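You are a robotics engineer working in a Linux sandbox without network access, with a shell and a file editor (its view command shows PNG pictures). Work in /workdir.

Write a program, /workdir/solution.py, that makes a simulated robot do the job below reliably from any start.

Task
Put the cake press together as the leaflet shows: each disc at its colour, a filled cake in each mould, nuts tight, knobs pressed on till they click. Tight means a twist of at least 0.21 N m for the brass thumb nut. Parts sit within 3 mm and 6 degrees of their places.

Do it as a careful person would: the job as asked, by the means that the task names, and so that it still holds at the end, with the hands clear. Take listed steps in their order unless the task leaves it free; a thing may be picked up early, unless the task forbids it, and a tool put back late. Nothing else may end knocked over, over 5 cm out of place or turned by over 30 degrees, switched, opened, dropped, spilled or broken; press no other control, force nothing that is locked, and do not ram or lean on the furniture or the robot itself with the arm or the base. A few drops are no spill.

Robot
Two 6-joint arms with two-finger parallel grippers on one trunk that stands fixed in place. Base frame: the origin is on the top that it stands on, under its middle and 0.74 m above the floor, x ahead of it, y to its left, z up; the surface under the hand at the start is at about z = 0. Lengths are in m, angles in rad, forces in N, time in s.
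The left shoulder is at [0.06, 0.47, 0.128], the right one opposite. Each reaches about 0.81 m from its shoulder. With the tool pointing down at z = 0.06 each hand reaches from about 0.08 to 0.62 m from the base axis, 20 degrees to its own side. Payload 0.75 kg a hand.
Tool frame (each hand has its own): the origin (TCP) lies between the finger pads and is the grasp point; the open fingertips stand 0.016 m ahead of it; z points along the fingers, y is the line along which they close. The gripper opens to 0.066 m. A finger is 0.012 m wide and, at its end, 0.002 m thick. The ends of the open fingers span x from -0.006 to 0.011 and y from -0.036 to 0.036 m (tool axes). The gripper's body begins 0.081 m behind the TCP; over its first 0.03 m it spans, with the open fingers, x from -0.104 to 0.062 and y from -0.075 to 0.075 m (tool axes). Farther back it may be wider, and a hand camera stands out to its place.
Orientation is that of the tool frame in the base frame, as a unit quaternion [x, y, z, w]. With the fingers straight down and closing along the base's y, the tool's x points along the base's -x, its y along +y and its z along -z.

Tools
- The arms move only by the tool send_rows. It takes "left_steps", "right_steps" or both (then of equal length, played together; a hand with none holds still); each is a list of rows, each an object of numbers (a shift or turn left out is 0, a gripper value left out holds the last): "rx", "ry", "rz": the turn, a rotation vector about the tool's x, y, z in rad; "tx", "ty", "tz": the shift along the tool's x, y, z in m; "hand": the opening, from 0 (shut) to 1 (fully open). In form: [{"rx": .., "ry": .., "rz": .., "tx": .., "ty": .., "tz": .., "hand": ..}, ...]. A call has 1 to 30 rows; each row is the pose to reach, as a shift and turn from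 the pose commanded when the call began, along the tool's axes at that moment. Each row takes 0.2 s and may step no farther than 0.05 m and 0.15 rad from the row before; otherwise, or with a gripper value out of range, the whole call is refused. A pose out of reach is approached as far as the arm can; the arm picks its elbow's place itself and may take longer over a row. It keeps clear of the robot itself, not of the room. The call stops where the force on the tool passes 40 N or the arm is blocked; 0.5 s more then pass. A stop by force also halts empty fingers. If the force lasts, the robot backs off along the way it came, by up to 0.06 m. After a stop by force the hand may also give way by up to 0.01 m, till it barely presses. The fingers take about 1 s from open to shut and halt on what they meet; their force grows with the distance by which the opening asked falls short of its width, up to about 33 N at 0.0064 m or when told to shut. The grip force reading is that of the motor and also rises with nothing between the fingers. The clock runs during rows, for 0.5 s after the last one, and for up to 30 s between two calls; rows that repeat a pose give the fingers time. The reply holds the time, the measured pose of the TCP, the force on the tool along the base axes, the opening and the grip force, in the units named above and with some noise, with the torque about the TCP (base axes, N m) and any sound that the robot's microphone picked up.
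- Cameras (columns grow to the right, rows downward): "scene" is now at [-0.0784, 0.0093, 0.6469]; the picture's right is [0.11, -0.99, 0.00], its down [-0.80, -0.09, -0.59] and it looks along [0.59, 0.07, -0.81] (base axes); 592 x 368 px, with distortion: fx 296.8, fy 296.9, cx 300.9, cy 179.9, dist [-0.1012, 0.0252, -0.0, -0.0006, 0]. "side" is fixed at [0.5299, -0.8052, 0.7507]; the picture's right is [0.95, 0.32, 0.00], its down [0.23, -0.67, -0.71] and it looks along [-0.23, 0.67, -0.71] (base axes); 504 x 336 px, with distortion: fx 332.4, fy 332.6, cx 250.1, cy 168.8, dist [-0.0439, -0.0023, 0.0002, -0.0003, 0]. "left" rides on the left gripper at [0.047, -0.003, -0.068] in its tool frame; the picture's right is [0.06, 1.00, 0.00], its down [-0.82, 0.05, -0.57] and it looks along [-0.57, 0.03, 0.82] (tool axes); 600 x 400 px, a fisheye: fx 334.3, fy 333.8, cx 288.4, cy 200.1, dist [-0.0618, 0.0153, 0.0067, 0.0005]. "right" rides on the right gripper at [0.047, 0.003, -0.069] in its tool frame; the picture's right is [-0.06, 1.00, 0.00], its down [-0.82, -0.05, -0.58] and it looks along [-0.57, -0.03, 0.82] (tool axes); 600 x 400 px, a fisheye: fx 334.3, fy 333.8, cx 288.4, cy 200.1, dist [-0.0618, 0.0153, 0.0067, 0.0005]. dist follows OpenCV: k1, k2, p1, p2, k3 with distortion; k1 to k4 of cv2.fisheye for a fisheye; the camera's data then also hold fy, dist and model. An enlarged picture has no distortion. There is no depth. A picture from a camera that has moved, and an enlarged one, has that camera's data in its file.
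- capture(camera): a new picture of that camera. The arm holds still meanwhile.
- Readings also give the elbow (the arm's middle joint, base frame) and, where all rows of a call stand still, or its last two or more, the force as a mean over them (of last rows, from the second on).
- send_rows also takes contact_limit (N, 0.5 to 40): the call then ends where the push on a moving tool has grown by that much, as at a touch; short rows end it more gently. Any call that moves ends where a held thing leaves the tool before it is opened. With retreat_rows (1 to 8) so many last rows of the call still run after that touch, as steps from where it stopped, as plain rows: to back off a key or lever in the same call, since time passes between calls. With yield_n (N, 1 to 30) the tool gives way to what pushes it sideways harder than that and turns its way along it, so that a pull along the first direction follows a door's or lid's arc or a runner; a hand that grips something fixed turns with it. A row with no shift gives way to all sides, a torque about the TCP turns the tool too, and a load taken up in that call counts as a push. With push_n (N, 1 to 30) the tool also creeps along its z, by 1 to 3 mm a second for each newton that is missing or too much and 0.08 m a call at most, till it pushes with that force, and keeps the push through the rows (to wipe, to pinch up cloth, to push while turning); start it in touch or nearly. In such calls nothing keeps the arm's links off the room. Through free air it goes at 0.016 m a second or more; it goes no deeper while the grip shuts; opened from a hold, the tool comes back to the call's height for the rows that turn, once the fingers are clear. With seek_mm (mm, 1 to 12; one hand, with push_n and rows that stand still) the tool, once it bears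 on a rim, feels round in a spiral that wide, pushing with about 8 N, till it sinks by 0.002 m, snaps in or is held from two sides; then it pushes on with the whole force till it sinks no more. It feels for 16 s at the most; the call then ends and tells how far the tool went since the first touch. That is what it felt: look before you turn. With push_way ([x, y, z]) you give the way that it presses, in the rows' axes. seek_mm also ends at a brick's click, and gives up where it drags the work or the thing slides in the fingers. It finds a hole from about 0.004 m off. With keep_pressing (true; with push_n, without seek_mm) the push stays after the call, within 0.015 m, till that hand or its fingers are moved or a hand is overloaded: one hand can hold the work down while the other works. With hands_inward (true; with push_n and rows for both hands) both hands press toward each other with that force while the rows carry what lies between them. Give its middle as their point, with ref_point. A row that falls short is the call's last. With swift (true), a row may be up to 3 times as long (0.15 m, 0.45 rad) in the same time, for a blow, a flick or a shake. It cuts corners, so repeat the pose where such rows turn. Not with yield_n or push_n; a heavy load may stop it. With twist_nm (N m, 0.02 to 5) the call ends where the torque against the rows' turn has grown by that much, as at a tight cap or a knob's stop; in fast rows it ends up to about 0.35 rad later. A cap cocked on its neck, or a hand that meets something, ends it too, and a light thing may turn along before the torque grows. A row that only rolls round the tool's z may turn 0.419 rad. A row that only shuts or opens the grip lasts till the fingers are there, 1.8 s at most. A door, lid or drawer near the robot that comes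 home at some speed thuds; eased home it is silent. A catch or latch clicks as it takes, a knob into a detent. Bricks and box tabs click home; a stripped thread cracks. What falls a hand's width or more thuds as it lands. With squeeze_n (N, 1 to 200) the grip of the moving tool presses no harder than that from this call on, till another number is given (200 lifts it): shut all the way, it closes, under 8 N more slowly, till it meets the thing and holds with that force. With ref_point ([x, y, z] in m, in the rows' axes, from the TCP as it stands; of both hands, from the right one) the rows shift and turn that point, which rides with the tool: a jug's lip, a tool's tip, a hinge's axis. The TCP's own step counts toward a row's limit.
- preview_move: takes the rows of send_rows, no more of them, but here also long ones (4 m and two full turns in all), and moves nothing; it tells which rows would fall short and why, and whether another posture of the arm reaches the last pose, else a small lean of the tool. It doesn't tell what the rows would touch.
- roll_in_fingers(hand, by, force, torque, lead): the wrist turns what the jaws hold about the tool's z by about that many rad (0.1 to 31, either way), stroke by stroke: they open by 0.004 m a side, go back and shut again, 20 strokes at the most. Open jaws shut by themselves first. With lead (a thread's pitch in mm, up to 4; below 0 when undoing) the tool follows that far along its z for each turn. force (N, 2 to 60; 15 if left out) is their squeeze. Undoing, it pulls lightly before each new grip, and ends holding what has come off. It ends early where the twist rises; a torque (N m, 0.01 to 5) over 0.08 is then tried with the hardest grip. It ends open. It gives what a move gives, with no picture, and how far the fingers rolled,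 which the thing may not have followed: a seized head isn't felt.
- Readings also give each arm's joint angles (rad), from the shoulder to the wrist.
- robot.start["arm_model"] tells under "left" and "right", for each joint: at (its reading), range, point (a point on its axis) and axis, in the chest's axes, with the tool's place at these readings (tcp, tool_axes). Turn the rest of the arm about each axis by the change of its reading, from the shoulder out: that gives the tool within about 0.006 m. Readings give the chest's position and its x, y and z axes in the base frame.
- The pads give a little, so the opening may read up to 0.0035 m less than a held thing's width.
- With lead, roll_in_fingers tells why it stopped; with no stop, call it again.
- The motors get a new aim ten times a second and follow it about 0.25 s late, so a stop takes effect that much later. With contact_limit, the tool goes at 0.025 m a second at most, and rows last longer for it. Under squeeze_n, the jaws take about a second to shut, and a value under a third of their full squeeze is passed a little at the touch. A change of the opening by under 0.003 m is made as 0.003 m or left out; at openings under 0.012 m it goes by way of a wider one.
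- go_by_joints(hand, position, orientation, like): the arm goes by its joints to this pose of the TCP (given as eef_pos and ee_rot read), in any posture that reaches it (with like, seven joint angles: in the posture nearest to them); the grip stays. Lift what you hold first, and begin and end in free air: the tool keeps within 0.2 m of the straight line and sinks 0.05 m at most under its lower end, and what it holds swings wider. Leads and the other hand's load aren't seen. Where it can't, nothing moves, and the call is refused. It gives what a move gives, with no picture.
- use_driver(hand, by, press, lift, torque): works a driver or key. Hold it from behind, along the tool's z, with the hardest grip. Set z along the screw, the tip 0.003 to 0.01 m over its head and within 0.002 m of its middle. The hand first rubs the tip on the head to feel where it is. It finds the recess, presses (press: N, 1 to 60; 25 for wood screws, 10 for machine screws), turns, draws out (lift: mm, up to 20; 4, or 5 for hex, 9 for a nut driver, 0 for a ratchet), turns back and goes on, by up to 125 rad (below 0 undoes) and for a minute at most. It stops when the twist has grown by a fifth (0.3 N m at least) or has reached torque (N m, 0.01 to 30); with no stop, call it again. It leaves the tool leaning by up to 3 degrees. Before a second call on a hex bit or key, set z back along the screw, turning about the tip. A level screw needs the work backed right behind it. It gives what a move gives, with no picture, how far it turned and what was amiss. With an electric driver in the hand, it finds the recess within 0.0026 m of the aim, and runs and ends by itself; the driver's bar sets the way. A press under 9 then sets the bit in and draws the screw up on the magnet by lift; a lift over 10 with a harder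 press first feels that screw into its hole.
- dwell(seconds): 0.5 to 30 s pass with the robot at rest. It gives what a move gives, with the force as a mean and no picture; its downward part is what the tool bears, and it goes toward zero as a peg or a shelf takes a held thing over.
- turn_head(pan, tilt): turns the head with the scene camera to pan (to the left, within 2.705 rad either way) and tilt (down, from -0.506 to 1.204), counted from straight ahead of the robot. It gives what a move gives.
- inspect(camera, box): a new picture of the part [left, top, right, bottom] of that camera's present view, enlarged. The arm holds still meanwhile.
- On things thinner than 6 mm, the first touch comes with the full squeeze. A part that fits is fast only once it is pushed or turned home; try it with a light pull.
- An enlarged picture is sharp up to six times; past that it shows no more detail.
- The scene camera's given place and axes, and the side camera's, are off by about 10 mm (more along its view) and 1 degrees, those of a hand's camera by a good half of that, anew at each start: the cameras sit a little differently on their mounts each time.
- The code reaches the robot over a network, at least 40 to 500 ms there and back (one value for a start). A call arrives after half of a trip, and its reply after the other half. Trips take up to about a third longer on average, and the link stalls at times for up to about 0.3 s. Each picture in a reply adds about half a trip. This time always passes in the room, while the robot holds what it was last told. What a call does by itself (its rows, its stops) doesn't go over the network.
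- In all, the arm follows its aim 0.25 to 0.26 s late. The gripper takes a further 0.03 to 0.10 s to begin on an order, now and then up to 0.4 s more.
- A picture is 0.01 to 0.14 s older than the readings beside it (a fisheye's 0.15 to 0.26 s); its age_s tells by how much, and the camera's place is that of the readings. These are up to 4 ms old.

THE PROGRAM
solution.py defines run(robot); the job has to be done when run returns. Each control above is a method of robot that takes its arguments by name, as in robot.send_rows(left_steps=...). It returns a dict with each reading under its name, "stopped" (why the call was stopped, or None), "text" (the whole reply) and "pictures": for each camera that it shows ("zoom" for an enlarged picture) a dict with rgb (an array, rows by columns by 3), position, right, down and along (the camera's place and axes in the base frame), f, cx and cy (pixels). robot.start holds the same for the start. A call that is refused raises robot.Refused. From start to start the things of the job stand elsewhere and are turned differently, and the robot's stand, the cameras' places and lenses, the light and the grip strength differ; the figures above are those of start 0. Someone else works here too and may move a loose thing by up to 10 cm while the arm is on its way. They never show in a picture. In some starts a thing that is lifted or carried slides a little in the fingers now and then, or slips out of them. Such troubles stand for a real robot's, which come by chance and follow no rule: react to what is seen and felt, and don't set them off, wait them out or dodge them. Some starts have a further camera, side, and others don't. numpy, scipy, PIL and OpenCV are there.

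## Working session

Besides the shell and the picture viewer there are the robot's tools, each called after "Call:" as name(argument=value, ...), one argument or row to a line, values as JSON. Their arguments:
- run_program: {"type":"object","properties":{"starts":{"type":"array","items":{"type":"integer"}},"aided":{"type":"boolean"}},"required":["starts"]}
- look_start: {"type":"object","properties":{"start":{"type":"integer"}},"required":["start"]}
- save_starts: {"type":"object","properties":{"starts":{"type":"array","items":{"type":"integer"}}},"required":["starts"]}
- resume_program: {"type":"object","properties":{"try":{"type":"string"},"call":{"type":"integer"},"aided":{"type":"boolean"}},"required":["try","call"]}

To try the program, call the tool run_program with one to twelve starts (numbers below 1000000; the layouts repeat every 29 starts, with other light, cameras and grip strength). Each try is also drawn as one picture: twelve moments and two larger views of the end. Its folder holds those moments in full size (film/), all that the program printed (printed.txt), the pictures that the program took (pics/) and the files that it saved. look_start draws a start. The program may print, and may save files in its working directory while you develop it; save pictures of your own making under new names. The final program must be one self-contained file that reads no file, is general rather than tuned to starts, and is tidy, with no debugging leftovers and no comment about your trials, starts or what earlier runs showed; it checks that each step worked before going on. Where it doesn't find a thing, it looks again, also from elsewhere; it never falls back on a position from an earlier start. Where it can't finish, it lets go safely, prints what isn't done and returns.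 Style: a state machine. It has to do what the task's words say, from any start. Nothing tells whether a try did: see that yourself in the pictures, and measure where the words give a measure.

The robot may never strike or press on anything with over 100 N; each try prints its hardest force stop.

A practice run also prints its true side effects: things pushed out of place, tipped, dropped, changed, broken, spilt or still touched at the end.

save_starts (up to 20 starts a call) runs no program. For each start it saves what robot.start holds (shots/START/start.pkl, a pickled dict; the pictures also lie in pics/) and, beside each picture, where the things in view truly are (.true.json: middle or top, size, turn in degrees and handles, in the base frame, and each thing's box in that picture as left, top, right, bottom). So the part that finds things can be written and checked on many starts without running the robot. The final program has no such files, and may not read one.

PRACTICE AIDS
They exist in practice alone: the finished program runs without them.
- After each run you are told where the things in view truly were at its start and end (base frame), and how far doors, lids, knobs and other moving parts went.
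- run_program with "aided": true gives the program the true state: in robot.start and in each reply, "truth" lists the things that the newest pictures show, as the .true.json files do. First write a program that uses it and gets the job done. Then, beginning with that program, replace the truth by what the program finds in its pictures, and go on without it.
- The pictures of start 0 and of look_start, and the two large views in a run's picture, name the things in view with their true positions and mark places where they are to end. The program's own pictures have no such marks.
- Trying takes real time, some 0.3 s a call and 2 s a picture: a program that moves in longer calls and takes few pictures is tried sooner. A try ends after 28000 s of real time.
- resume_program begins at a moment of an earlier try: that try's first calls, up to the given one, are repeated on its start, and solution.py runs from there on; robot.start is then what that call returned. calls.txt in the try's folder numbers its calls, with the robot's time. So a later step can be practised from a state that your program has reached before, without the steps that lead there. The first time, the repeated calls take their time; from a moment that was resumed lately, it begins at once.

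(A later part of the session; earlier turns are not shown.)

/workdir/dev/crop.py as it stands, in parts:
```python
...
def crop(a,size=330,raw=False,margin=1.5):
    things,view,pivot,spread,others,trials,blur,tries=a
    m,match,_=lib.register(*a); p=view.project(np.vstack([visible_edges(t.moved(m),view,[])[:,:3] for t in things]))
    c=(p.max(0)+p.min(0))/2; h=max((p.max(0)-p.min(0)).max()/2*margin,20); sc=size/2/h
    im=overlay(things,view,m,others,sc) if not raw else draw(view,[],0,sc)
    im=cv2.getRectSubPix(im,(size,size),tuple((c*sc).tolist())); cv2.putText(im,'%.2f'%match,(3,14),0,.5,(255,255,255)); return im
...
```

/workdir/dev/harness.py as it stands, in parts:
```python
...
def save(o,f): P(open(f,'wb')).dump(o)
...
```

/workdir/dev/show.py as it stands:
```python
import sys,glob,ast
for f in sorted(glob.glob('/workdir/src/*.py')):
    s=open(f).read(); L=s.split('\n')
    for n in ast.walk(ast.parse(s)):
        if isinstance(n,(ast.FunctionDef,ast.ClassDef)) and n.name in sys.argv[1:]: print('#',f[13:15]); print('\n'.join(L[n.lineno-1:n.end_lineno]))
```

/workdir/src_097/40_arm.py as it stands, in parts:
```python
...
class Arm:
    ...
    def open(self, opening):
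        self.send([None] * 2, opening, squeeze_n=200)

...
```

View /workdir/view/a.png

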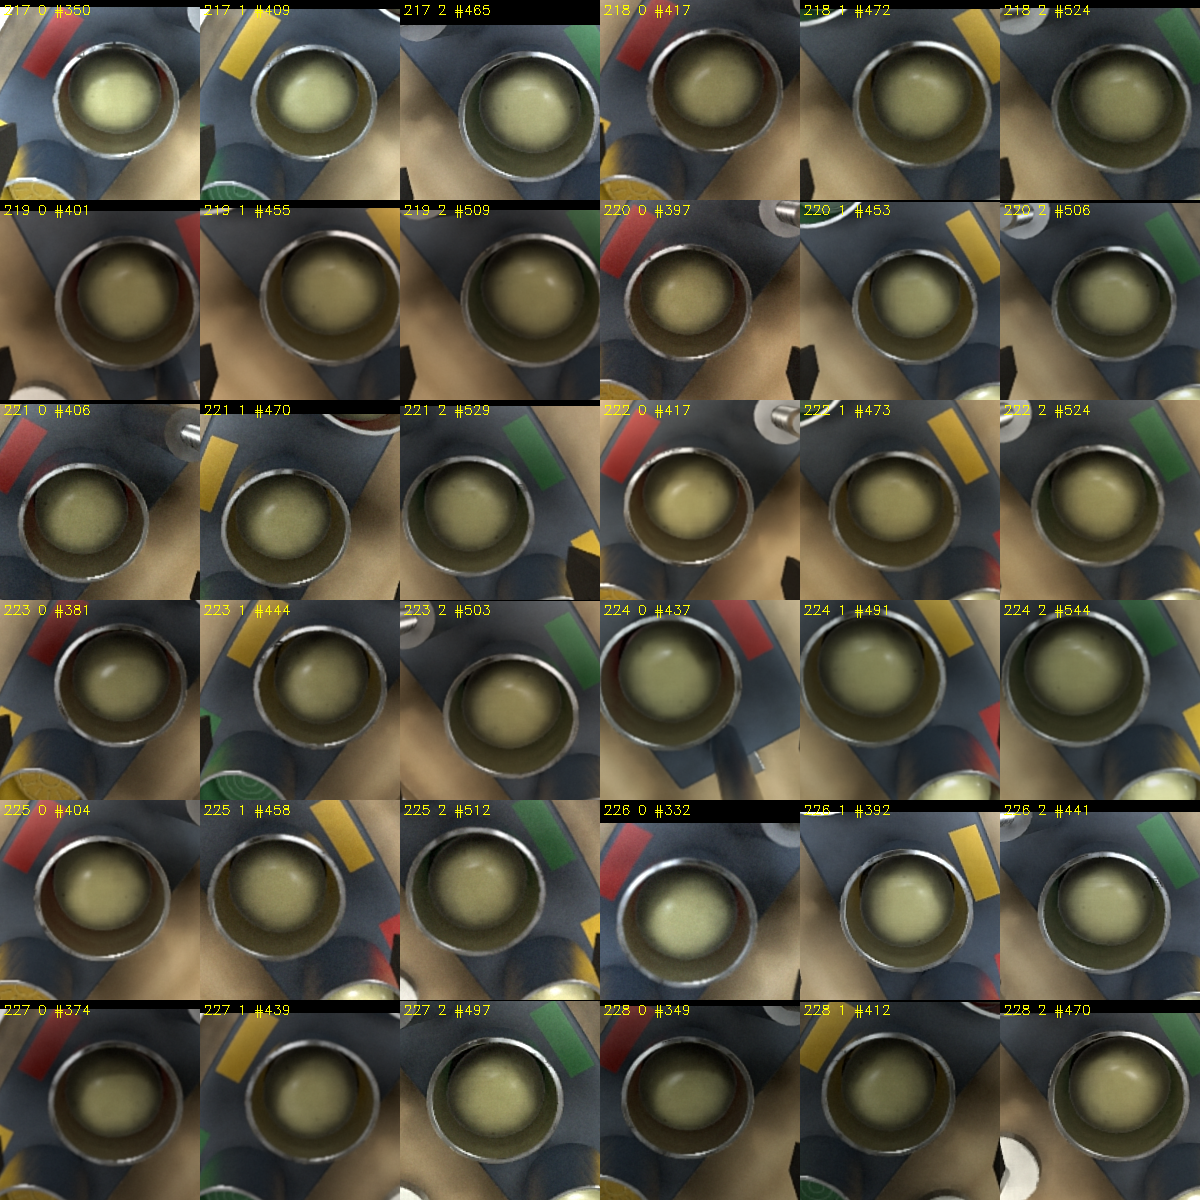

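```bash
cd /workdir && python -c "
from PIL import Image
for s in (217,224,226): print(Image.open(f'runs/097_start{s}/film.png').size, Image.open(f'runs/097_start{s}/film/00_0s.png').size)
"; tail -60 runs/097_start224/calls.txt | cut -c1-220 | head -5; grep -c . runs/097_start224/calls.txt; grep -n "roll_in" runs/097_start226/calls.txt | cut -c1-260
```

```text
(1280, 1000) (640, 400)
(1280, 1000) (640, 400)
(1280, 1000) (640, 400)
1108 2264.4 s inspect
1109 2264.7 s inspect
1110 2265.0 s inspect
1111 2265.3 s inspect
1112 2265.6 s inspect
1167
```

View /workdir/runs/097_start224/film.png

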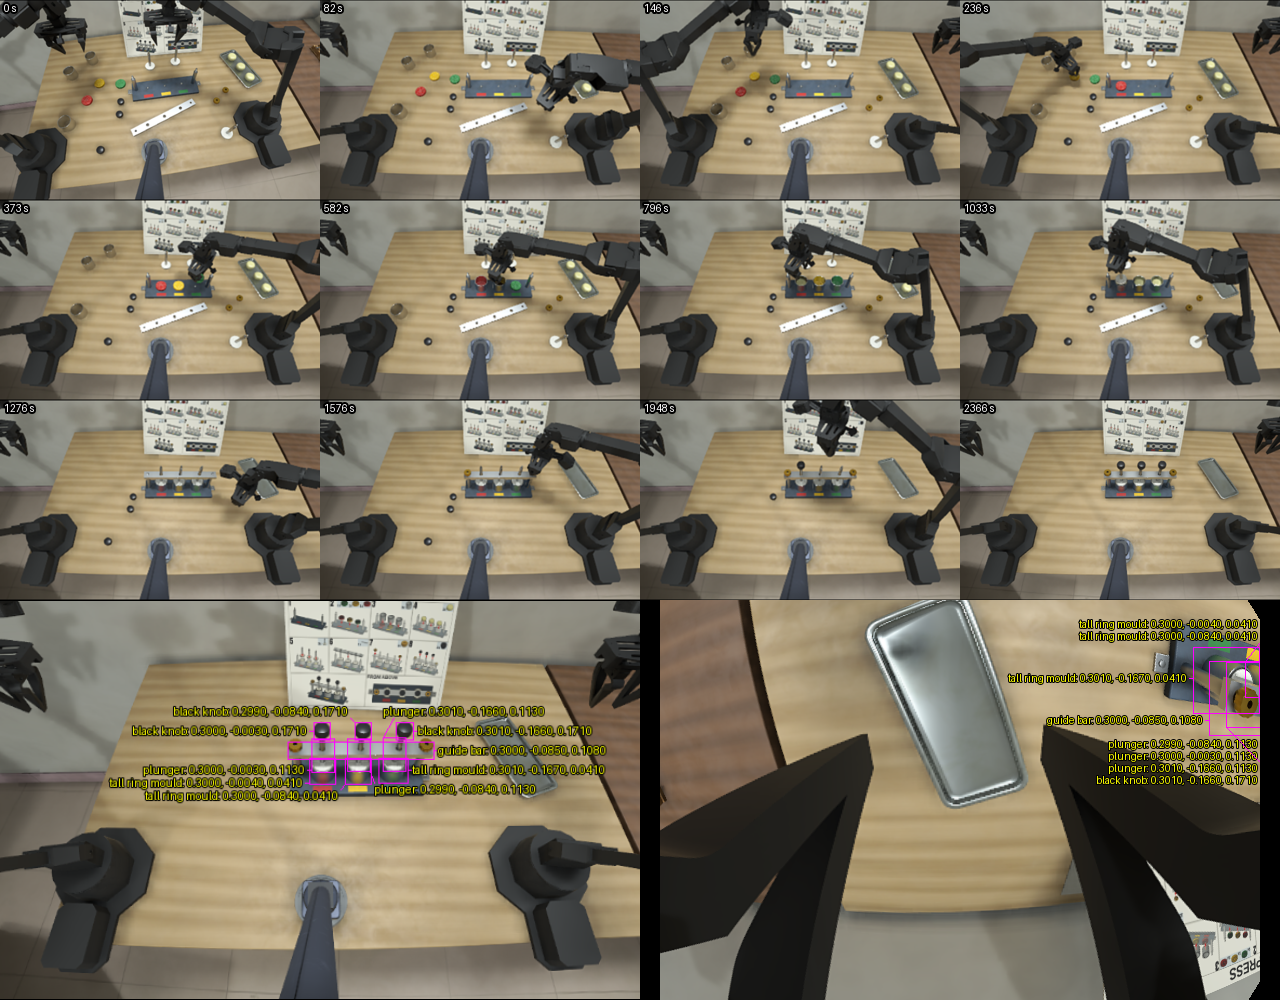

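```bash
cd /workdir && python -c "
from PIL import Image, ImageDraw
import glob
W,H=480,300
out=Image.new('RGB',(W*3,H*4))
for k,s in enumerate(range(217,229)):
    f=sorted(glob.glob(f'runs/097_start{s}/film/*.png'))[-1]
    im=Image.open(f).convert('RGB').crop((170,70,490,270)).resize((W,H),Image.LANCZOS)
    ImageDraw.Draw(im).text((4,4),str(s),fill=(255,0,0))
    out.paste(im,((k%3)*W,(k//3)*H))
out.save('view/a.png')
"; cd dev && python show.py screw tighten press brace_rod 2>/dev/null | head -220
```

```text
# 70
    def brace_rod(self):
        """The other hand rests on the bar and clamps the rod upright, so that the knob's push stays off the cake."""
        self.travel(self.arm, park_pose(self.arm))
        stance = self.brace = self.transfer.brace
        arm = stance.arm
        arm.open(stance.opening)
        self.travel(arm, stance.gate)
        arm.move_straight(stance.way[1])
        arm.settle(stance.tool, 0.6 * MM)
        arm.sink_till_touch(0.008, 3)
        arm.roll(arm.tool[2, 1] / arm.tool[2, 0], 0.1)
        arm.shut(200)
        if not arm.grips(PLUNGER.width):
            raise Setback("the fingers missed the plunger's rod")
        return State.CARRY if self.arm.held else State.APPROACH
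# 70
    def screw(self):
        """Runs the nut down stroke by stroke till it meets the bar."""
        arm = self.arm
        for _ in range(16):
            near = self.regrip_nut() < PITCH + 0.0006
            arm.shut(200 if near else 12)
            angle = min(arm.limits[1, 5] - 0.03 - arm.joints[5], 4.4 if near else 6)
            reply = arm.roll(angle, 0.15 if near else 0.4, 0.8 * PITCH * angle / (2 * np.pi), twist_nm=0.07)
            if near and reply["stopped"]:
                return State.TIGHTEN
        raise Setback("the nut does not run down")
# 70
    def tighten(self):
        """Twists on in small steps till the wrist reads enough torque, or the fingers slip round."""
        arm = self.arm
        self.regrip_nut(PAD[0])
        arm.shut(200)
        joints, torques, reached = arm.joints, [0.0, 0.0], 0.0
        while reached < AIMED_TORQUE and len(torques) < 50:
            joints[5] += 0.018
            torques.append(arm.send([arm.aim(joints, 0)] * 2)[arm.hand + "_moment"][2] - WRIST_FRICTION)
            reached = max(reached, np.mean(torques[-3:]))
        if reached < TIGHT + 0.02:
            raise Setback("the nut is not tight yet")
        self.tight = True
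        return State.RELEASE
# 70
    def press(self):
        """Bears down on the knob with the fingertips, harder and harder, till it is heard to snap on."""
        arm, knob = self.arm, self.transfer.part
        top = self.fingertips_at(knob.place + KNOB.height * UP)
        arm.open(0.013)
        arm.settle(shifted(top, 0.008 * UP), 0.6 * MM)
        arm.move_straight(shifted(top, 0.001 * UP))
        start = aim = arm.tool
        for force in range(5, 34, 2):
            if self.fastened or arm.tool[2, 3] < start[2, 3] - 0.007:
                break
            arm.push(aim, -force * UP)
            aim = shifted(aim, difference(start, arm.tool)[:3] * (1, 1, 0))
        arm.move_straight(shifted(top, 0.015 * UP))
        if not self.fastened:
            raise Setback("the knob did not click")
        return State.RELEASE
```

View /workdir/view/a.png

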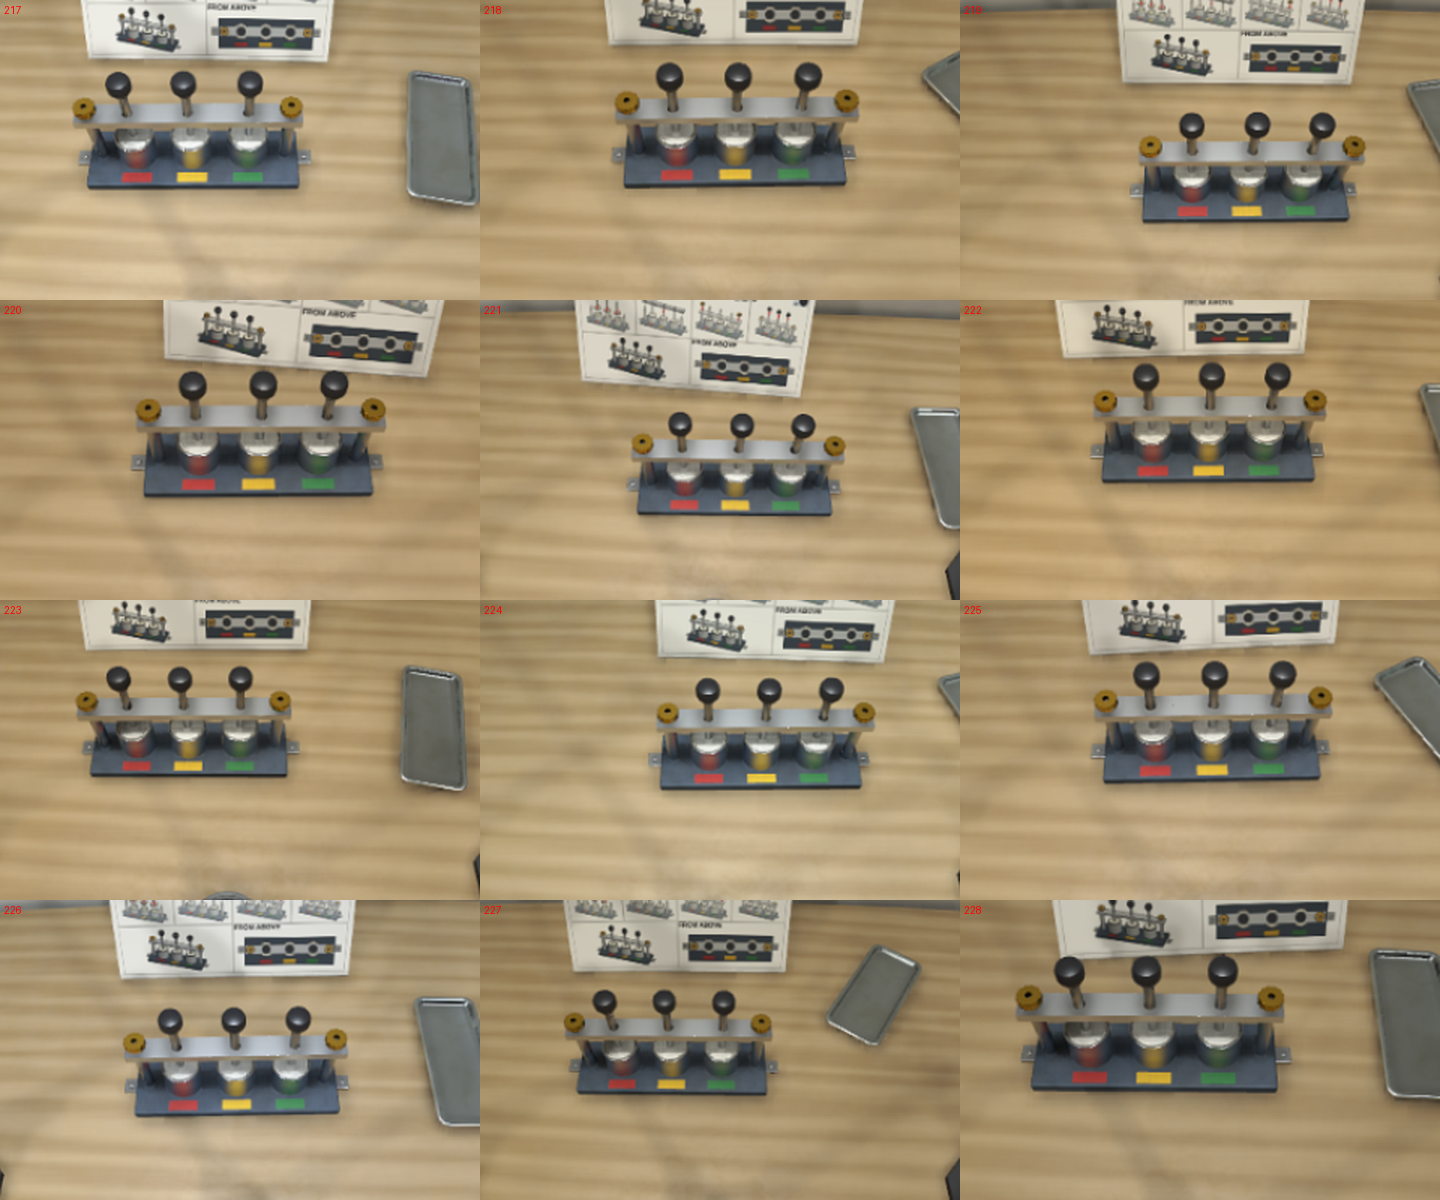

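```bash
cd /workdir && wc solution.py && sed -n 1,520p solution.py
```

```text
  2604  14611 123017 solution.py
"""Assembles the cake press with two arms."""

import itertools
from collections import Counter
from contextlib import suppress
from copy import copy
from dataclasses import dataclass, replace
from enum import Enum
from functools import cache, cached_property, partial

import cv2
import numpy as np
from scipy.optimize import least_squares
from scipy.sparse.csgraph import dijkstra
from scipy.spatial.transform import Rotation


# ---------------------------------------------------------------------------
# Rigid motions
# ---------------------------------------------------------------------------

MM = 0.001
DEG = np.pi / 180
UP = np.array([0.0, 0.0, 1.0])


def rotation(vector):
    """The rotation matrix of a rotation vector."""
    return cv2.Rodrigues(np.asarray(vector, float))[0]


def rotation_vector(matrix):
    return Rotation.from_matrix(matrix).as_rotvec()


def pose(matrix=None, place=None):
    result = np.eye(4)
    if matrix is not None:
        result[:3, :3] = matrix
    if place is not None:
        result[:3, 3] = place
    return result


def upright(x, y, z=0.0, yaw=0.0):
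    return pose(rotation([0, 0, yaw]), [x, y, z])


def inverse(frame):
    return pose(frame[:3, :3].T, -frame[:3, :3].T @ frame[:3, 3])


def apply(frame, points):
    return np.asarray(points, float) @ frame[:3, :3].T + frame[:3, 3]


def shifted(frame, shift):
    return pose(frame[:3, :3], frame[:3, 3] + shift)


def nudged(frame, twist):
    """The frame shifted by twist[:3] and turned about its own origin by twist[3:]."""
    return pose(rotation(twist[3:]) @ frame[:3, :3], frame[:3, 3] + twist[:3])


def difference(frame, reference):
    """The twist that nudges the reference into the frame."""
    turn = rotation_vector(frame[:3, :3] @ reference[:3, :3].T)
    return np.r_[frame[:3, 3] - reference[:3, 3], turn]


def length(vectors):
    return np.linalg.norm(vectors, axis=-1)


def unit(vectors):
    vectors = np.asarray(vectors, float)
    return vectors / np.maximum(length(vectors)[..., None], 1e-12)


def axes_of(z, y):
    """The rotation matrix with that z axis, and with its y axis as near as can be to the given one."""
    x = unit(np.cross(y, z))
    return np.c_[x, np.cross(z, x), z]


def yaw_of(frame):
    return float(np.arctan2(frame[1, 0], frame[0, 0]))


# ---------------------------------------------------------------------------
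# Shapes of the parts
# ---------------------------------------------------------------------------

class Shape:
    """A part as the edges that a camera sees of it and the solids that it fills.

    Sizes are given in millimetres, in a frame whose origin is the middle of the underside.
    """

    def __init__(self, spacing=2.0, roughness=1.0):
        self.spacing = spacing
        self.roughness = roughness   # how many times farther its edges stray than those of a machined part
        self.points = np.zeros((0, 3))
        self.tangents = np.zeros((0, 3))
        self.walls = []
        self.skin = None
        self.cylinders = []
        self.boxes = []

    def _add(self, points, tangents):
        self.points = np.vstack([self.points, points * MM])
        self.tangents = np.vstack([self.tangents, tangents])
        return self

    def circle(self, radius, z, at=(0, 0)):
        count = max(12, int(2 * np.pi * radius / self.spacing))
        angle = np.arange(count) * 2 * np.pi / count
        cos, sin = np.cos(angle), np.sin(angle)
        points = np.c_[at[0] + radius * cos, at[1] + radius * sin, np.full(count, z)]
        return self._add(points, np.c_[-sin, cos, np.zeros(count)])

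    def lobes(self, radius, depth, count, z):
        """A circle that waves in and out by the depth, so many times."""
        angle = (np.arange(6 * count) + 0.5) * np.pi / (3 * count)
        here, ahead = ((radius + depth * np.cos(count * turn))[:, None] * np.c_[np.cos(turn), np.sin(turn), 0 * turn]
                       for turn in (angle, angle + 1e-4))
        return self._add(here + z * UP, unit(ahead - here))

    def line(self, start, end, spacing=None):
        start, end = np.array(start, float), np.array(end, float)
        count = max(2, int(length(end - start) / (spacing or self.spacing)) - 1)
        share = (np.arange(count)[:, None] + 1) / (count + 1)
        return self._add(start + share * (end - start), np.tile(unit(end - start), (count, 1)))

    def rectangle(self, xs, ys, z, spacing=None):
        corners = [(xs[0], ys[0], z), (xs[1], ys[0], z), (xs[1], ys[1], z), (xs[0], ys[1], z)]
        for index in range(4):
            self.line(corners[index - 1], corners[index], spacing)
        return self

    def cylinder(self, radius, low, high, at=(0, 0), bore=0.0, outlined=True):
        self.cylinders.append(np.array([at[0], at[1], radius, low, high, bore]) * MM)
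        if outlined:
            self.walls.append(np.array([at[0], at[1], radius, low, high]) * MM)
        return self

    def turned(self, radii, heights, squash=1.0):
        """A smooth, rounded body of this profile, which shows no edge but its silhouette."""
        angle = np.arange(0, 360, 3)[:, None] * DEG
        rings = np.broadcast_arrays(radii * np.cos(angle), radii * np.sin(angle) * squash, heights)
        self.skin = np.stack(rings, -1).reshape(-1, 3) * MM
        return self

    def box(self, xs, ys, zs):
        self.boxes.append(np.array([xs, ys, zs], float).T * MM)
        return self

    def outline(self, eye):
        """Points on the edges and silhouettes seen from the eye, and the tangents there."""
        points, tangents = [self.points], [self.tangents]
        for x, y, radius, low, high in self.walls:
            distance = np.hypot(eye[0] - x, eye[1] - y)
            if distance < 1.2 * radius:
                continue
            count = max(1, int((high - low) / (self.spacing * MM)) - 1)
            heights = low + (np.arange(count) + 1) / (count + 1) * (high - low)
            for side in (-1, 1):
                angle = np.arctan2(eye[1] - y, eye[0] - x) + side * np.arccos(radius / distance)
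                foot = [x + radius * np.cos(angle), y + radius * np.sin(angle), 0]
                points.append(foot + heights[:, None] * UP)
                tangents.append(np.tile(side * UP, (count, 1)))
        points, tangents = np.vstack(points), np.vstack(tangents)
        seen = ~self.hides(eye, points, -0.15 * MM)
        points, tangents = points[seen], tangents[seen]
        if self.skin is not None:
            points, tangents = map(np.vstack, zip((points, tangents), self.silhouette(eye)))
        return points, tangents

    def silhouette(self, eye):
        """Evenly spaced points round the smooth body as seen from the eye, and the tangents there."""
        sight = self.skin.mean(0) - eye
        across = np.linalg.svd(sight[None])[2][1:]
        flat = (self.skin - eye) @ across.T * (sight @ sight / ((self.skin - eye) @ sight))[:, None] / MM
        rim = cv2.convexHull(np.float32(flat), returnPoints=False)[:, 0]
        rim = np.r_[rim, rim[0]]
        way = np.r_[0, np.cumsum(length(np.diff(flat[rim], axis=0)))]
        steps = np.linspace(0, way[-1], int(way[-1] / self.spacing), endpoint=False)
        points = np.array([np.interp(steps, way, values) for values in self.skin[rim].T]).T
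        rays = unit(points - eye)
        return points, unit(np.roll(rays, -1, 0) - np.roll(rays, 1, 0))

    def hides(self, eye, points, margin):
        """Which points the solids, grown by the margin, hide from the eye."""
        way = points - eye
        way[np.abs(way) < 1e-9] = 1e-9
        hidden = np.zeros(len(points), bool)
        skin = 0.15 * MM
        for x, y, radius, low, high, bore in self.cylinders:
            ends = (np.array([[low + skin], [high - skin]]) - eye[2]) / way[:, 2]
            enter, leave = circle_crossings(eye[:2] - (x, y), way[:, :2], radius + margin)
            enter = np.maximum(np.maximum(enter, ends.min(0)), 0)
            leave = np.minimum(np.minimum(leave, ends.max(0)), 1)
            inside = enter < leave
            if bore:
                first, last = circle_crossings(eye[:2] - (x, y), way[:, :2], bore - margin)
                inside &= (enter < first) | (leave > last)
            hidden |= inside
        for box in self.boxes:
            grown = box + np.array([[-1], [1]]) * [margin, margin, -skin]
            ends = (grown[:, None] - eye) / way
            hidden |= np.maximum(ends.min(0).max(1), 0) < np.minimum(ends.max(0).min(1), 1)
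        return hidden

    def bounds(self):
        """The lowest and the highest corner of a box round the solids."""
        corners = [corner for box in self.boxes for corner in box]
        for x, y, radius, low, high, _ in self.cylinders:
            corners += [(x - radius, y - radius, low), (x + radius, y + radius, high)]
        return np.min(corners, 0), np.max(corners, 0)

    def distance(self, points):
        """How far each point is from the solids, counting bores as filled."""
        nearest = np.full(points.shape[:-1], np.inf)
        for x, y, radius, low, high, _ in self.cylinders:
            across = np.hypot(points[..., 0] - x, points[..., 1] - y) - radius
            along = np.maximum(low - points[..., 2], points[..., 2] - high)
            outside = np.hypot(np.maximum(across, 0), np.maximum(along, 0))
            nearest = np.minimum(nearest, outside + np.minimum(np.maximum(across, along), 0))
        for box in self.boxes:
            excess = np.maximum(box[0] - points, points - box[1])
            outside = length(np.maximum(excess, 0))
            nearest = np.minimum(nearest, outside + np.minimum(excess.max(-1), 0))
        return nearest


def circle_crossings(start, ways, radius):
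    """Where lines from one start enter and leave a circle about the origin."""
    square = (ways ** 2).sum(1)
    middle = -(ways @ start) / square
    half = np.sqrt(np.maximum(middle ** 2 - (start @ start - radius ** 2) / square, 0))
    return middle - half, middle + half


STATIONS = (82, 0, -82)
POSTS = (138, -138)
MARK_X = -43
SHOULDERS = {"left": (60, 470), "right": (60, -470)}


def plate_shape():
    shape = Shape().box((-55.9, 42.1), (-158.1, 158.1), (0, 15.8)).box((-13, 13), (-180, 180), (0, 9))
    for z in (1.4, 15.1):
        shape.rectangle((-55.3, 41.4), (-157.5, 157.5), z, spacing=3)
    for y in STATIONS:
        shape.rectangle((MARK_X - 8, MARK_X + 8.1), (y - 22, y + 22), 16.4)
        shape.cylinder(4.8, 16, 20, (0, y)).cylinder(3.15, 16, 22.3, (0, y), outlined=False)
        shape.circle(4.8, 20, (0, y)).circle(3.15, 22.3, (0, y))
    for y in POSTS:
        shape.cylinder(9, 16, 102.1, (0, y)).cylinder(3.8, 102.1, 124, (0, y))
        shape.circle(9, 16.3, (0, y)).circle(9, 102.1, (0, y)).circle(3, 125, (0, y))
    return shape


def bar_shape():
    shape = Shape().box((-16, 16), (-155, 155), (0, 12))
    for z in (0, 12):
        shape.rectangle((-16, 16), (-155, 155), z, spacing=3)
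    for y in STATIONS + POSTS:
        shape.circle(7.05 if y in STATIONS else 4.7, 12, (0, y))
    return shape


def cake_shape(widest, squash=1.0):
    """A bun with a flat base and a domed top, which is widest at that height."""
    slope = np.arange(-90, 91, 10) * DEG
    corner, half = np.where(slope < 0, 7, 12), np.where(slope < 0, widest, 26 - widest)
    shape = Shape(roughness=2).cylinder(24, 0, 26, outlined=False)
    return shape.turned(24 - corner + corner * np.cos(slope), widest + half * np.sin(slope), squash)


def knob_shape():
    shape = Shape(1.5, roughness=1.2).turned((10.3, 15.8, 15.8, 14, 8), (0, 10.8, 20, 25, 27))
    for radius, low, high in ((15.9, 10.8, 20), (14, 20, 25), (10.3, 0, 10.8)):
        shape.cylinder(radius, low, high, outlined=False)
    return shape.circle(3.5, 0).circle(10.3, 0).circle(14, 25)


def tray_shape():
    shape = Shape().box((-128, 128), (-55, 55), (0, 4))
    for side in (-1, 1):
        shape.box(sorted((side * 116, side * 128)), (-55, 55), (0, 12))
        shape.box((-128, 128), sorted((side * 44, side * 55)), (0, 12))
    return shape


def stand_shape():
    """The fixed parts of the robot: the feet of the arms and of the head's mast."""
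    shape = Shape().cylinder(50, 0, 42, outlined=False).cylinder(31, 0, 107, outlined=False)
    shape.box((-34, 34), (-34, 34), (0, 62))
    for x, y in SHOULDERS.values():
        inward = -np.sign(y)
        shape.cylinder(101, 0, 10, (x, y), outlined=False).cylinder(72, 0, 85, (x, y), outlined=False)
        shape.cylinder(60, 0, 165, (x, y), outlined=False).box((x - 200, x), (y - 55, y + 55), (0, 80))
        shape.line((x - 42, y + inward * 101.3, 0), (x + 42, y + inward * 101.3, 0))
        shape.line((x - 42, y + inward * 101.3, 0), (x - 88, y + inward * 55.3, 0))
        shape.line((x + 42, y + inward * 101.3, 0), (x + 101.3, y + inward * 42, 0))
        shape.line((x + 101.5, y - 42, 10), (x + 101.5, y + 42, 10))
    return shape


PLATE = plate_shape()
STAND = stand_shape()
MAST = Shape().box((-18, 18), (-18, 18), (0, 600))
MAST_POSE = pose(rotation([0, -18.8 * DEG, 0]), (-0.003, 0, 0.105))
TRAY = tray_shape()
TRAY_FLOOR = 0.004
LEAFLET = (Shape(6).box((0, 100), (-212, 212), (0, 300)).line((0, -212, 0), (0, 212, 0))
           .line((0, -212, 0), (0, -212, 250)).line((0, 212, 0), (0, 212, 250)))
LEAFLET_LEAN = 30.5 * DEG
WALL = Shape().box((750, 900), (-900, 900), (0, 900))
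TABLE = np.array([[-0.075, -0.64], [0.74, 0.64]])
WOOD = np.array([0.75, 0.60, 0.40])
PASTRY = np.array([0.97, 0.88, 0.57])


@dataclass(frozen=True, eq=False)
class Kind:
    """A kind of part: what it looks like, how it is held and where it goes (m)."""

    name: str
    shape: Shape
    places: tuple   # along the plate, in mm
    ring: tuple     # radius and height of its clearest circle
    width: float    # between the fingers
    hold: float     # height of the fingertips over its underside
    seat: float     # height of its underside when in place
    entry: float    # height of its underside where it meets what it fits onto
    mass: float
    fall: float = 0.0    # how far over its seat it is when the fingers near what it goes into
    perch: float = 0.0   # how far over its seat it rests till it is screwed or pressed home
    halts: tuple = ()      # heights of its underside at which it may catch on the way down
    leeway: float = 1.0    # how far off centre it may stay, if nothing else keeps it in the middle
    squeeze: float = 200   # the hardest grip that it bears, in N
    rests: tuple = ()      # how it lies after a fall: its tilt in degrees, and how high its origin is then
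    stops: tuple = ()      # how it is let go on its way to upright, where that is not as it rests

    @property
    def height(self):
        return self.shape.bounds()[1][2]

    @property
    def middle(self):
        """The middle of its widest piece."""
        return UP * (np.mean(self.shape.cylinders[0][3:5]) if self.shape.cylinders else self.height / 2)

    def resting_poses(self, spot, step, rests=()):
        """Every way, to a step in degrees, in which it can rest with its middle over a spot."""
        poses = []
        for tilt, height in ((0, 0), *(rests or self.rests)):
            for yaw in range(0, 360, step) if tilt % 180 else [0]:
                turn = rotation(yaw * DEG * UP) @ rotation([tilt * DEG, 0, 0])
                poses.append(pose(turn, spot + height * UP - turn @ self.middle * (1, 1, 0)))
        return poses


DISC = Kind("disc", Shape().cylinder(25.6, 1.2, 11.7).cylinder(23.8, 11.7, 14, outlined=False)
            .circle(5.5, 0).circle(25.6, 1.2).circle(25.6, 11.7).circle(23.8, 14),
            STATIONS, (0.0255, 0.012), width=0.0512, hold=0.004, seat=0.016, entry=0.0225, mass=0.03,
            rests=((90, 0.0256), (180, 0.014)))
MOULD = Kind("mould", Shape().cylinder(28.9, 0, 50, bore=26.55)
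             .circle(28.9, 0).circle(26.55, 0).circle(28.9, 50).circle(26.55, 50),
             STATIONS, (0.028, 0.05), width=0.0578, hold=0.032, seat=0.016, entry=0.03, mass=0.08,
             halts=(0.023,), rests=((90, 0.029),))
CAKE = Kind("cake", cake_shape(10),
            STATIONS, (0.026, 0.013), width=0.048, hold=0.0125, seat=0.03, entry=0.066, mass=0.04, fall=0.029,
            leeway=0.0016, squeeze=6, rests=((109, 0.0272), (180, 0.026)), stops=((60, 0.046), (180, 0.026)))
PLUNGER = Kind("plunger", Shape().cylinder(25.6, 0.5, 11.7).cylinder(5.95, 11.7, 101)
               .cylinder(3.85, 101, 110).cylinder(2, 110, 114, outlined=False)
               .circle(25.6, 0.5).circle(25.6, 11.7).circle(5.95, 11.7).circle(5.95, 101),
               STATIONS, (0.0256, 0.0117), width=0.0119, hold=0.06, seat=0.056, entry=0.066, mass=0.06,
               halts=(0.06,), leeway=0.0013, rests=((102, 0.0273),))
BAR = Kind("bar", bar_shape(),
           (0,), (0.007, 0.012), width=0.032, hold=0.003, seat=0.102, entry=0.17, mass=0.25,
           halts=(0.16, 0.151, 0.144))
NUT = Kind("nut", Shape(1.5).cylinder(14.3, 7.8, 18.1).cylinder(9, 0, 7.8)
           .circle(4.3, 0).circle(9, 0).circle(14.3, 7.8).circle(14.3, 18.1).circle(4.3, 18.1),
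           POSTS, (0.0143, 0.018), width=0.029, hold=0.007, seat=0.114, entry=0.125, mass=0.04, perch=0.0075,
           rests=((47, 0.0058), (90, 0.0146), (180, 0.0181)))
KNOB = Kind("knob", knob_shape(),
            STATIONS, (0.0165, 0.018), width=0.032, hold=0.01, seat=0.157, entry=0.17, mass=0.02, perch=0.002,
            leeway=0.0018, rests=((90, 0.016), (180, 0.027)))
KINDS = (DISC, MOULD, CAKE, PLUNGER, BAR, NUT, KNOB)
LOBED_NUT = (Shape(1.2).cylinder(13.6, 6, 18.1, outlined=False).cylinder(9, 0, 6).circle(4.3, 0).circle(9, 0)
             .lobes(14.1, 0.5, 12, 6).lobes(14.1, 0.5, 12, 18.1).circle(4.3, 18.1))
HELD_CAKE = cake_shape(8, 0.875)
SUNK_CAKE = cake_shape(12)    # as it looks at the bottom of a mould
SUNK_ON_EDGE = (97, 0.024)    # how it rests there if it has turned onto its edge
MOULD_MOUTH = Shape().cylinder(60, 49, 50, bore=27, outlined=False)


@dataclass(eq=False)
class Thing:
    """A shape at a pose in the room."""

    shape: Shape
    frame: np.ndarray
    kind: Kind = None
    colour: np.ndarray = None
    match: float = 0.0   # the share of its outline that a picture bore out

    @property
    def place(self):
        return self.frame[:3, 3]

    @property
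    def centre(self):
        return apply(self.frame, self.kind.middle)

    @property
    def axis(self):
        return self.frame[:3, 2]

    @property
    def tilt(self):
        return np.arccos(np.clip(self.frame[2, 2], -1, 1))

    @property
    def fallen(self):
        return self.frame[2, 2] < 0.8

    @property
    def on_side(self):
        return abs(self.frame[2, 2]) < 0.8

    def moved(self, motion):
        return replace(self, frame=motion @ self.frame)

    def distance(self, points):
        return self.shape.distance(apply(inverse(self.frame), points))


def balls_in(xs, ys, zs, radius):
    """Balls (x, y, z, radius) that fill a box given in millimetres."""
    axes = [np.linspace(low + 0.7 * radius, high - 0.7 * radius, max(2, round((high - low) / radius / 1.5)))
            for low, high in (xs, ys, zs)]
    return np.array([(*centre, radius) for centre in itertools.product(*axes)]) * MM


def part_balls(part):
    """Balls that fill a part, in the frame that its pose is given in."""
    balls = [balls_in(*(box.T / MM), 6) for box in part.shape.boxes]
    for _, _, radius, low, high, _ in part.shape.cylinders:
        for z in np.linspace(low, high, int((high - low) / 0.012) + 2):
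            rim = Shape(12).circle(radius / MM, z / MM).points
            balls.append(np.c_[rim, np.zeros(len(rim))])
    balls = np.vstack(balls)
    return np.c_[apply(part.frame, balls[:, :3]), balls[:, 3]]


# ---------------------------------------------------------------------------
# Pictures, and fitting shapes to the edges in them
# ---------------------------------------------------------------------------

class View:
    """A picture with its lens, the pose given for its camera and the best estimate of that pose."""

    def __init__(self, picture, blur=0.7):
        self.rgb = cv2.GaussianBlur(np.asarray(picture["rgb"], np.float32), (0, 0), blur)
        self.size = np.array(self.rgb.shape[1::-1])
        self.focal = np.array([picture["f"], picture.get("fy", picture["f"])])
        self.centre = np.array([picture["cx"], picture["cy"]])
        self.model = picture.get("model")
        self.dist = np.array(picture.get("dist", np.zeros(5)), float)
        axes = np.array([picture["right"], picture["down"], picture["along"]]).T
        self.given = pose(Rotation.from_matrix(axes).as_matrix(), picture["position"])
        self.camera = self.given
        self.blocked = np.zeros(self.rgb.shape[:2], bool)   # covered by the robot
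        self.changed = np.zeros(self.rgb.shape[:2], bool)   # not as at the start, for no known reason
        self._directions = {}

    @cached_property
    def gain(self):
        """The factors that give the table's wood its known colour."""
        colours = self.rgb[~self.blocked][::17]
        warm = colours[colours[:, 0] > 1.2 * colours[:, 2] + 10]
        return WOOD / np.median(warm if len(warm) else colours, 0)

    def pixels(self, points):
        """Where points of the camera's frame lie in the picture."""
        x, y, z = np.moveaxis(points, -1, 0)
        k = self.dist
        if self.model == "fisheye":
            radius = np.maximum(np.hypot(x, y), 1e-12)
            angle = np.minimum(np.arctan2(radius, z), 1.5)
            scale = angle * np.polyval([k[3], k[2], k[1], k[0], 1], angle ** 2) / radius
            x, y = x * scale, y * scale
        else:
            x, y = x / np.maximum(z, 1e-3), y / np.maximum(z, 1e-3)
            if self.model:
                square = np.minimum(x * x + y * y, 4.0)
                scale = np.polyval([k[4], k[1], k[0], 1], square)
                x, y = (x * scale + 2 * k[2] * x * y + k[3] * (square + 2 * x * x),
                        y * scale + 2 * k[3] * x * y + k[2] * (square + 2 * y * y))
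        return np.stack([x, y], -1) * self.focal + self.centre

    def project(self, points):
        """Where points of the room lie in the picture."""
        return self.pixels(apply(inverse(self.camera), points))

    def rays(self, pixels):
        """The directions, in the camera's frame, in which pixels look."""
        flat = (np.asarray(pixels, float).reshape(-1, 2) - self.centre) / self.focal
        if self.model == "fisheye":
            radius = angle = length(flat)
            for _ in range(8):
                angle = radius / np.polyval([*self.dist[::-1], 1], angle ** 2)
            return np.c_[unit(flat) * np.sin(angle)[:, None], np.cos(angle)]
        if self.model:
            flat = cv2.undistortPointsIter(flat[:, None], np.eye(3), self.dist, None, None,
```

```bash
cd /workdir && grep -n "^class Assembly\|^class State\|^def run\|^class " solution.py && L=$(grep -n "^class State" solution.py | cut -d: -f1) && sed -n "$((L-8)),$((L+480))p" solution.py
```

```text
95:class Shape:
328:class Kind:
403:class Thing:
465:class View:
597:class Outline:
1131:class Setback(Exception):
1146:class Geometry:
1216:class Arm:
1413:class Bench:
1642:class Grip:
1687:class Stance:
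1784:class Transfer:
1956:class Assembly:
2601:def run(robot):sed: invalid option -- '8'
Usage: sed [OPTION]... {script-only-if-no-other-script} [input-file]...

  -n, --quiet, --silent
                 suppress automatic printing of pattern space
      --debug
                 annotate program execution
  -e script, --expression=script
                 add the script to the commands to be executed
  -f script-file, --file=script-file
                 add the contents of script-file to the commands to be executed
  --follow-symlinks
                 follow symlinks when processing in place
  -i[SUFFIX], --in-place[=SUFFIX]
                 edit files in place (makes backup if SUFFIX supplied)
  -l N, --line-length=N
                 specify the desired line-wrap length for the 'l' command
  --posix
                 disable all GNU extensions.
  -E, -r, --regexp-extended
                 use extended regular expressions in the script
                 (for portability use POSIX -E).
  -s, --separate
                 consider files as separate rather than as a single,
                 continuous long stream.
      --sandbox
                 operate in sandbox mode (disable e/r/w commands).
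  -u, --unbuffered
                 load minimal amounts of data from the input files and flush
                 the output buffers more often
  -z, --null-data
                 separate lines by NUL characters
      --help     display this help and exit
      --version  output version information and exit

If no -e, --expression, -f, or --file option is given, then the first
non-option argument is taken as the sed script to interpret.  All
remaining arguments are names of input files; if no input files are
specified, then the standard input is read.

GNU sed home page: <https://www.gnu.org/software/sed/>.
General help using GNU software: <https://www.gnu.org/gethelp/>.
```

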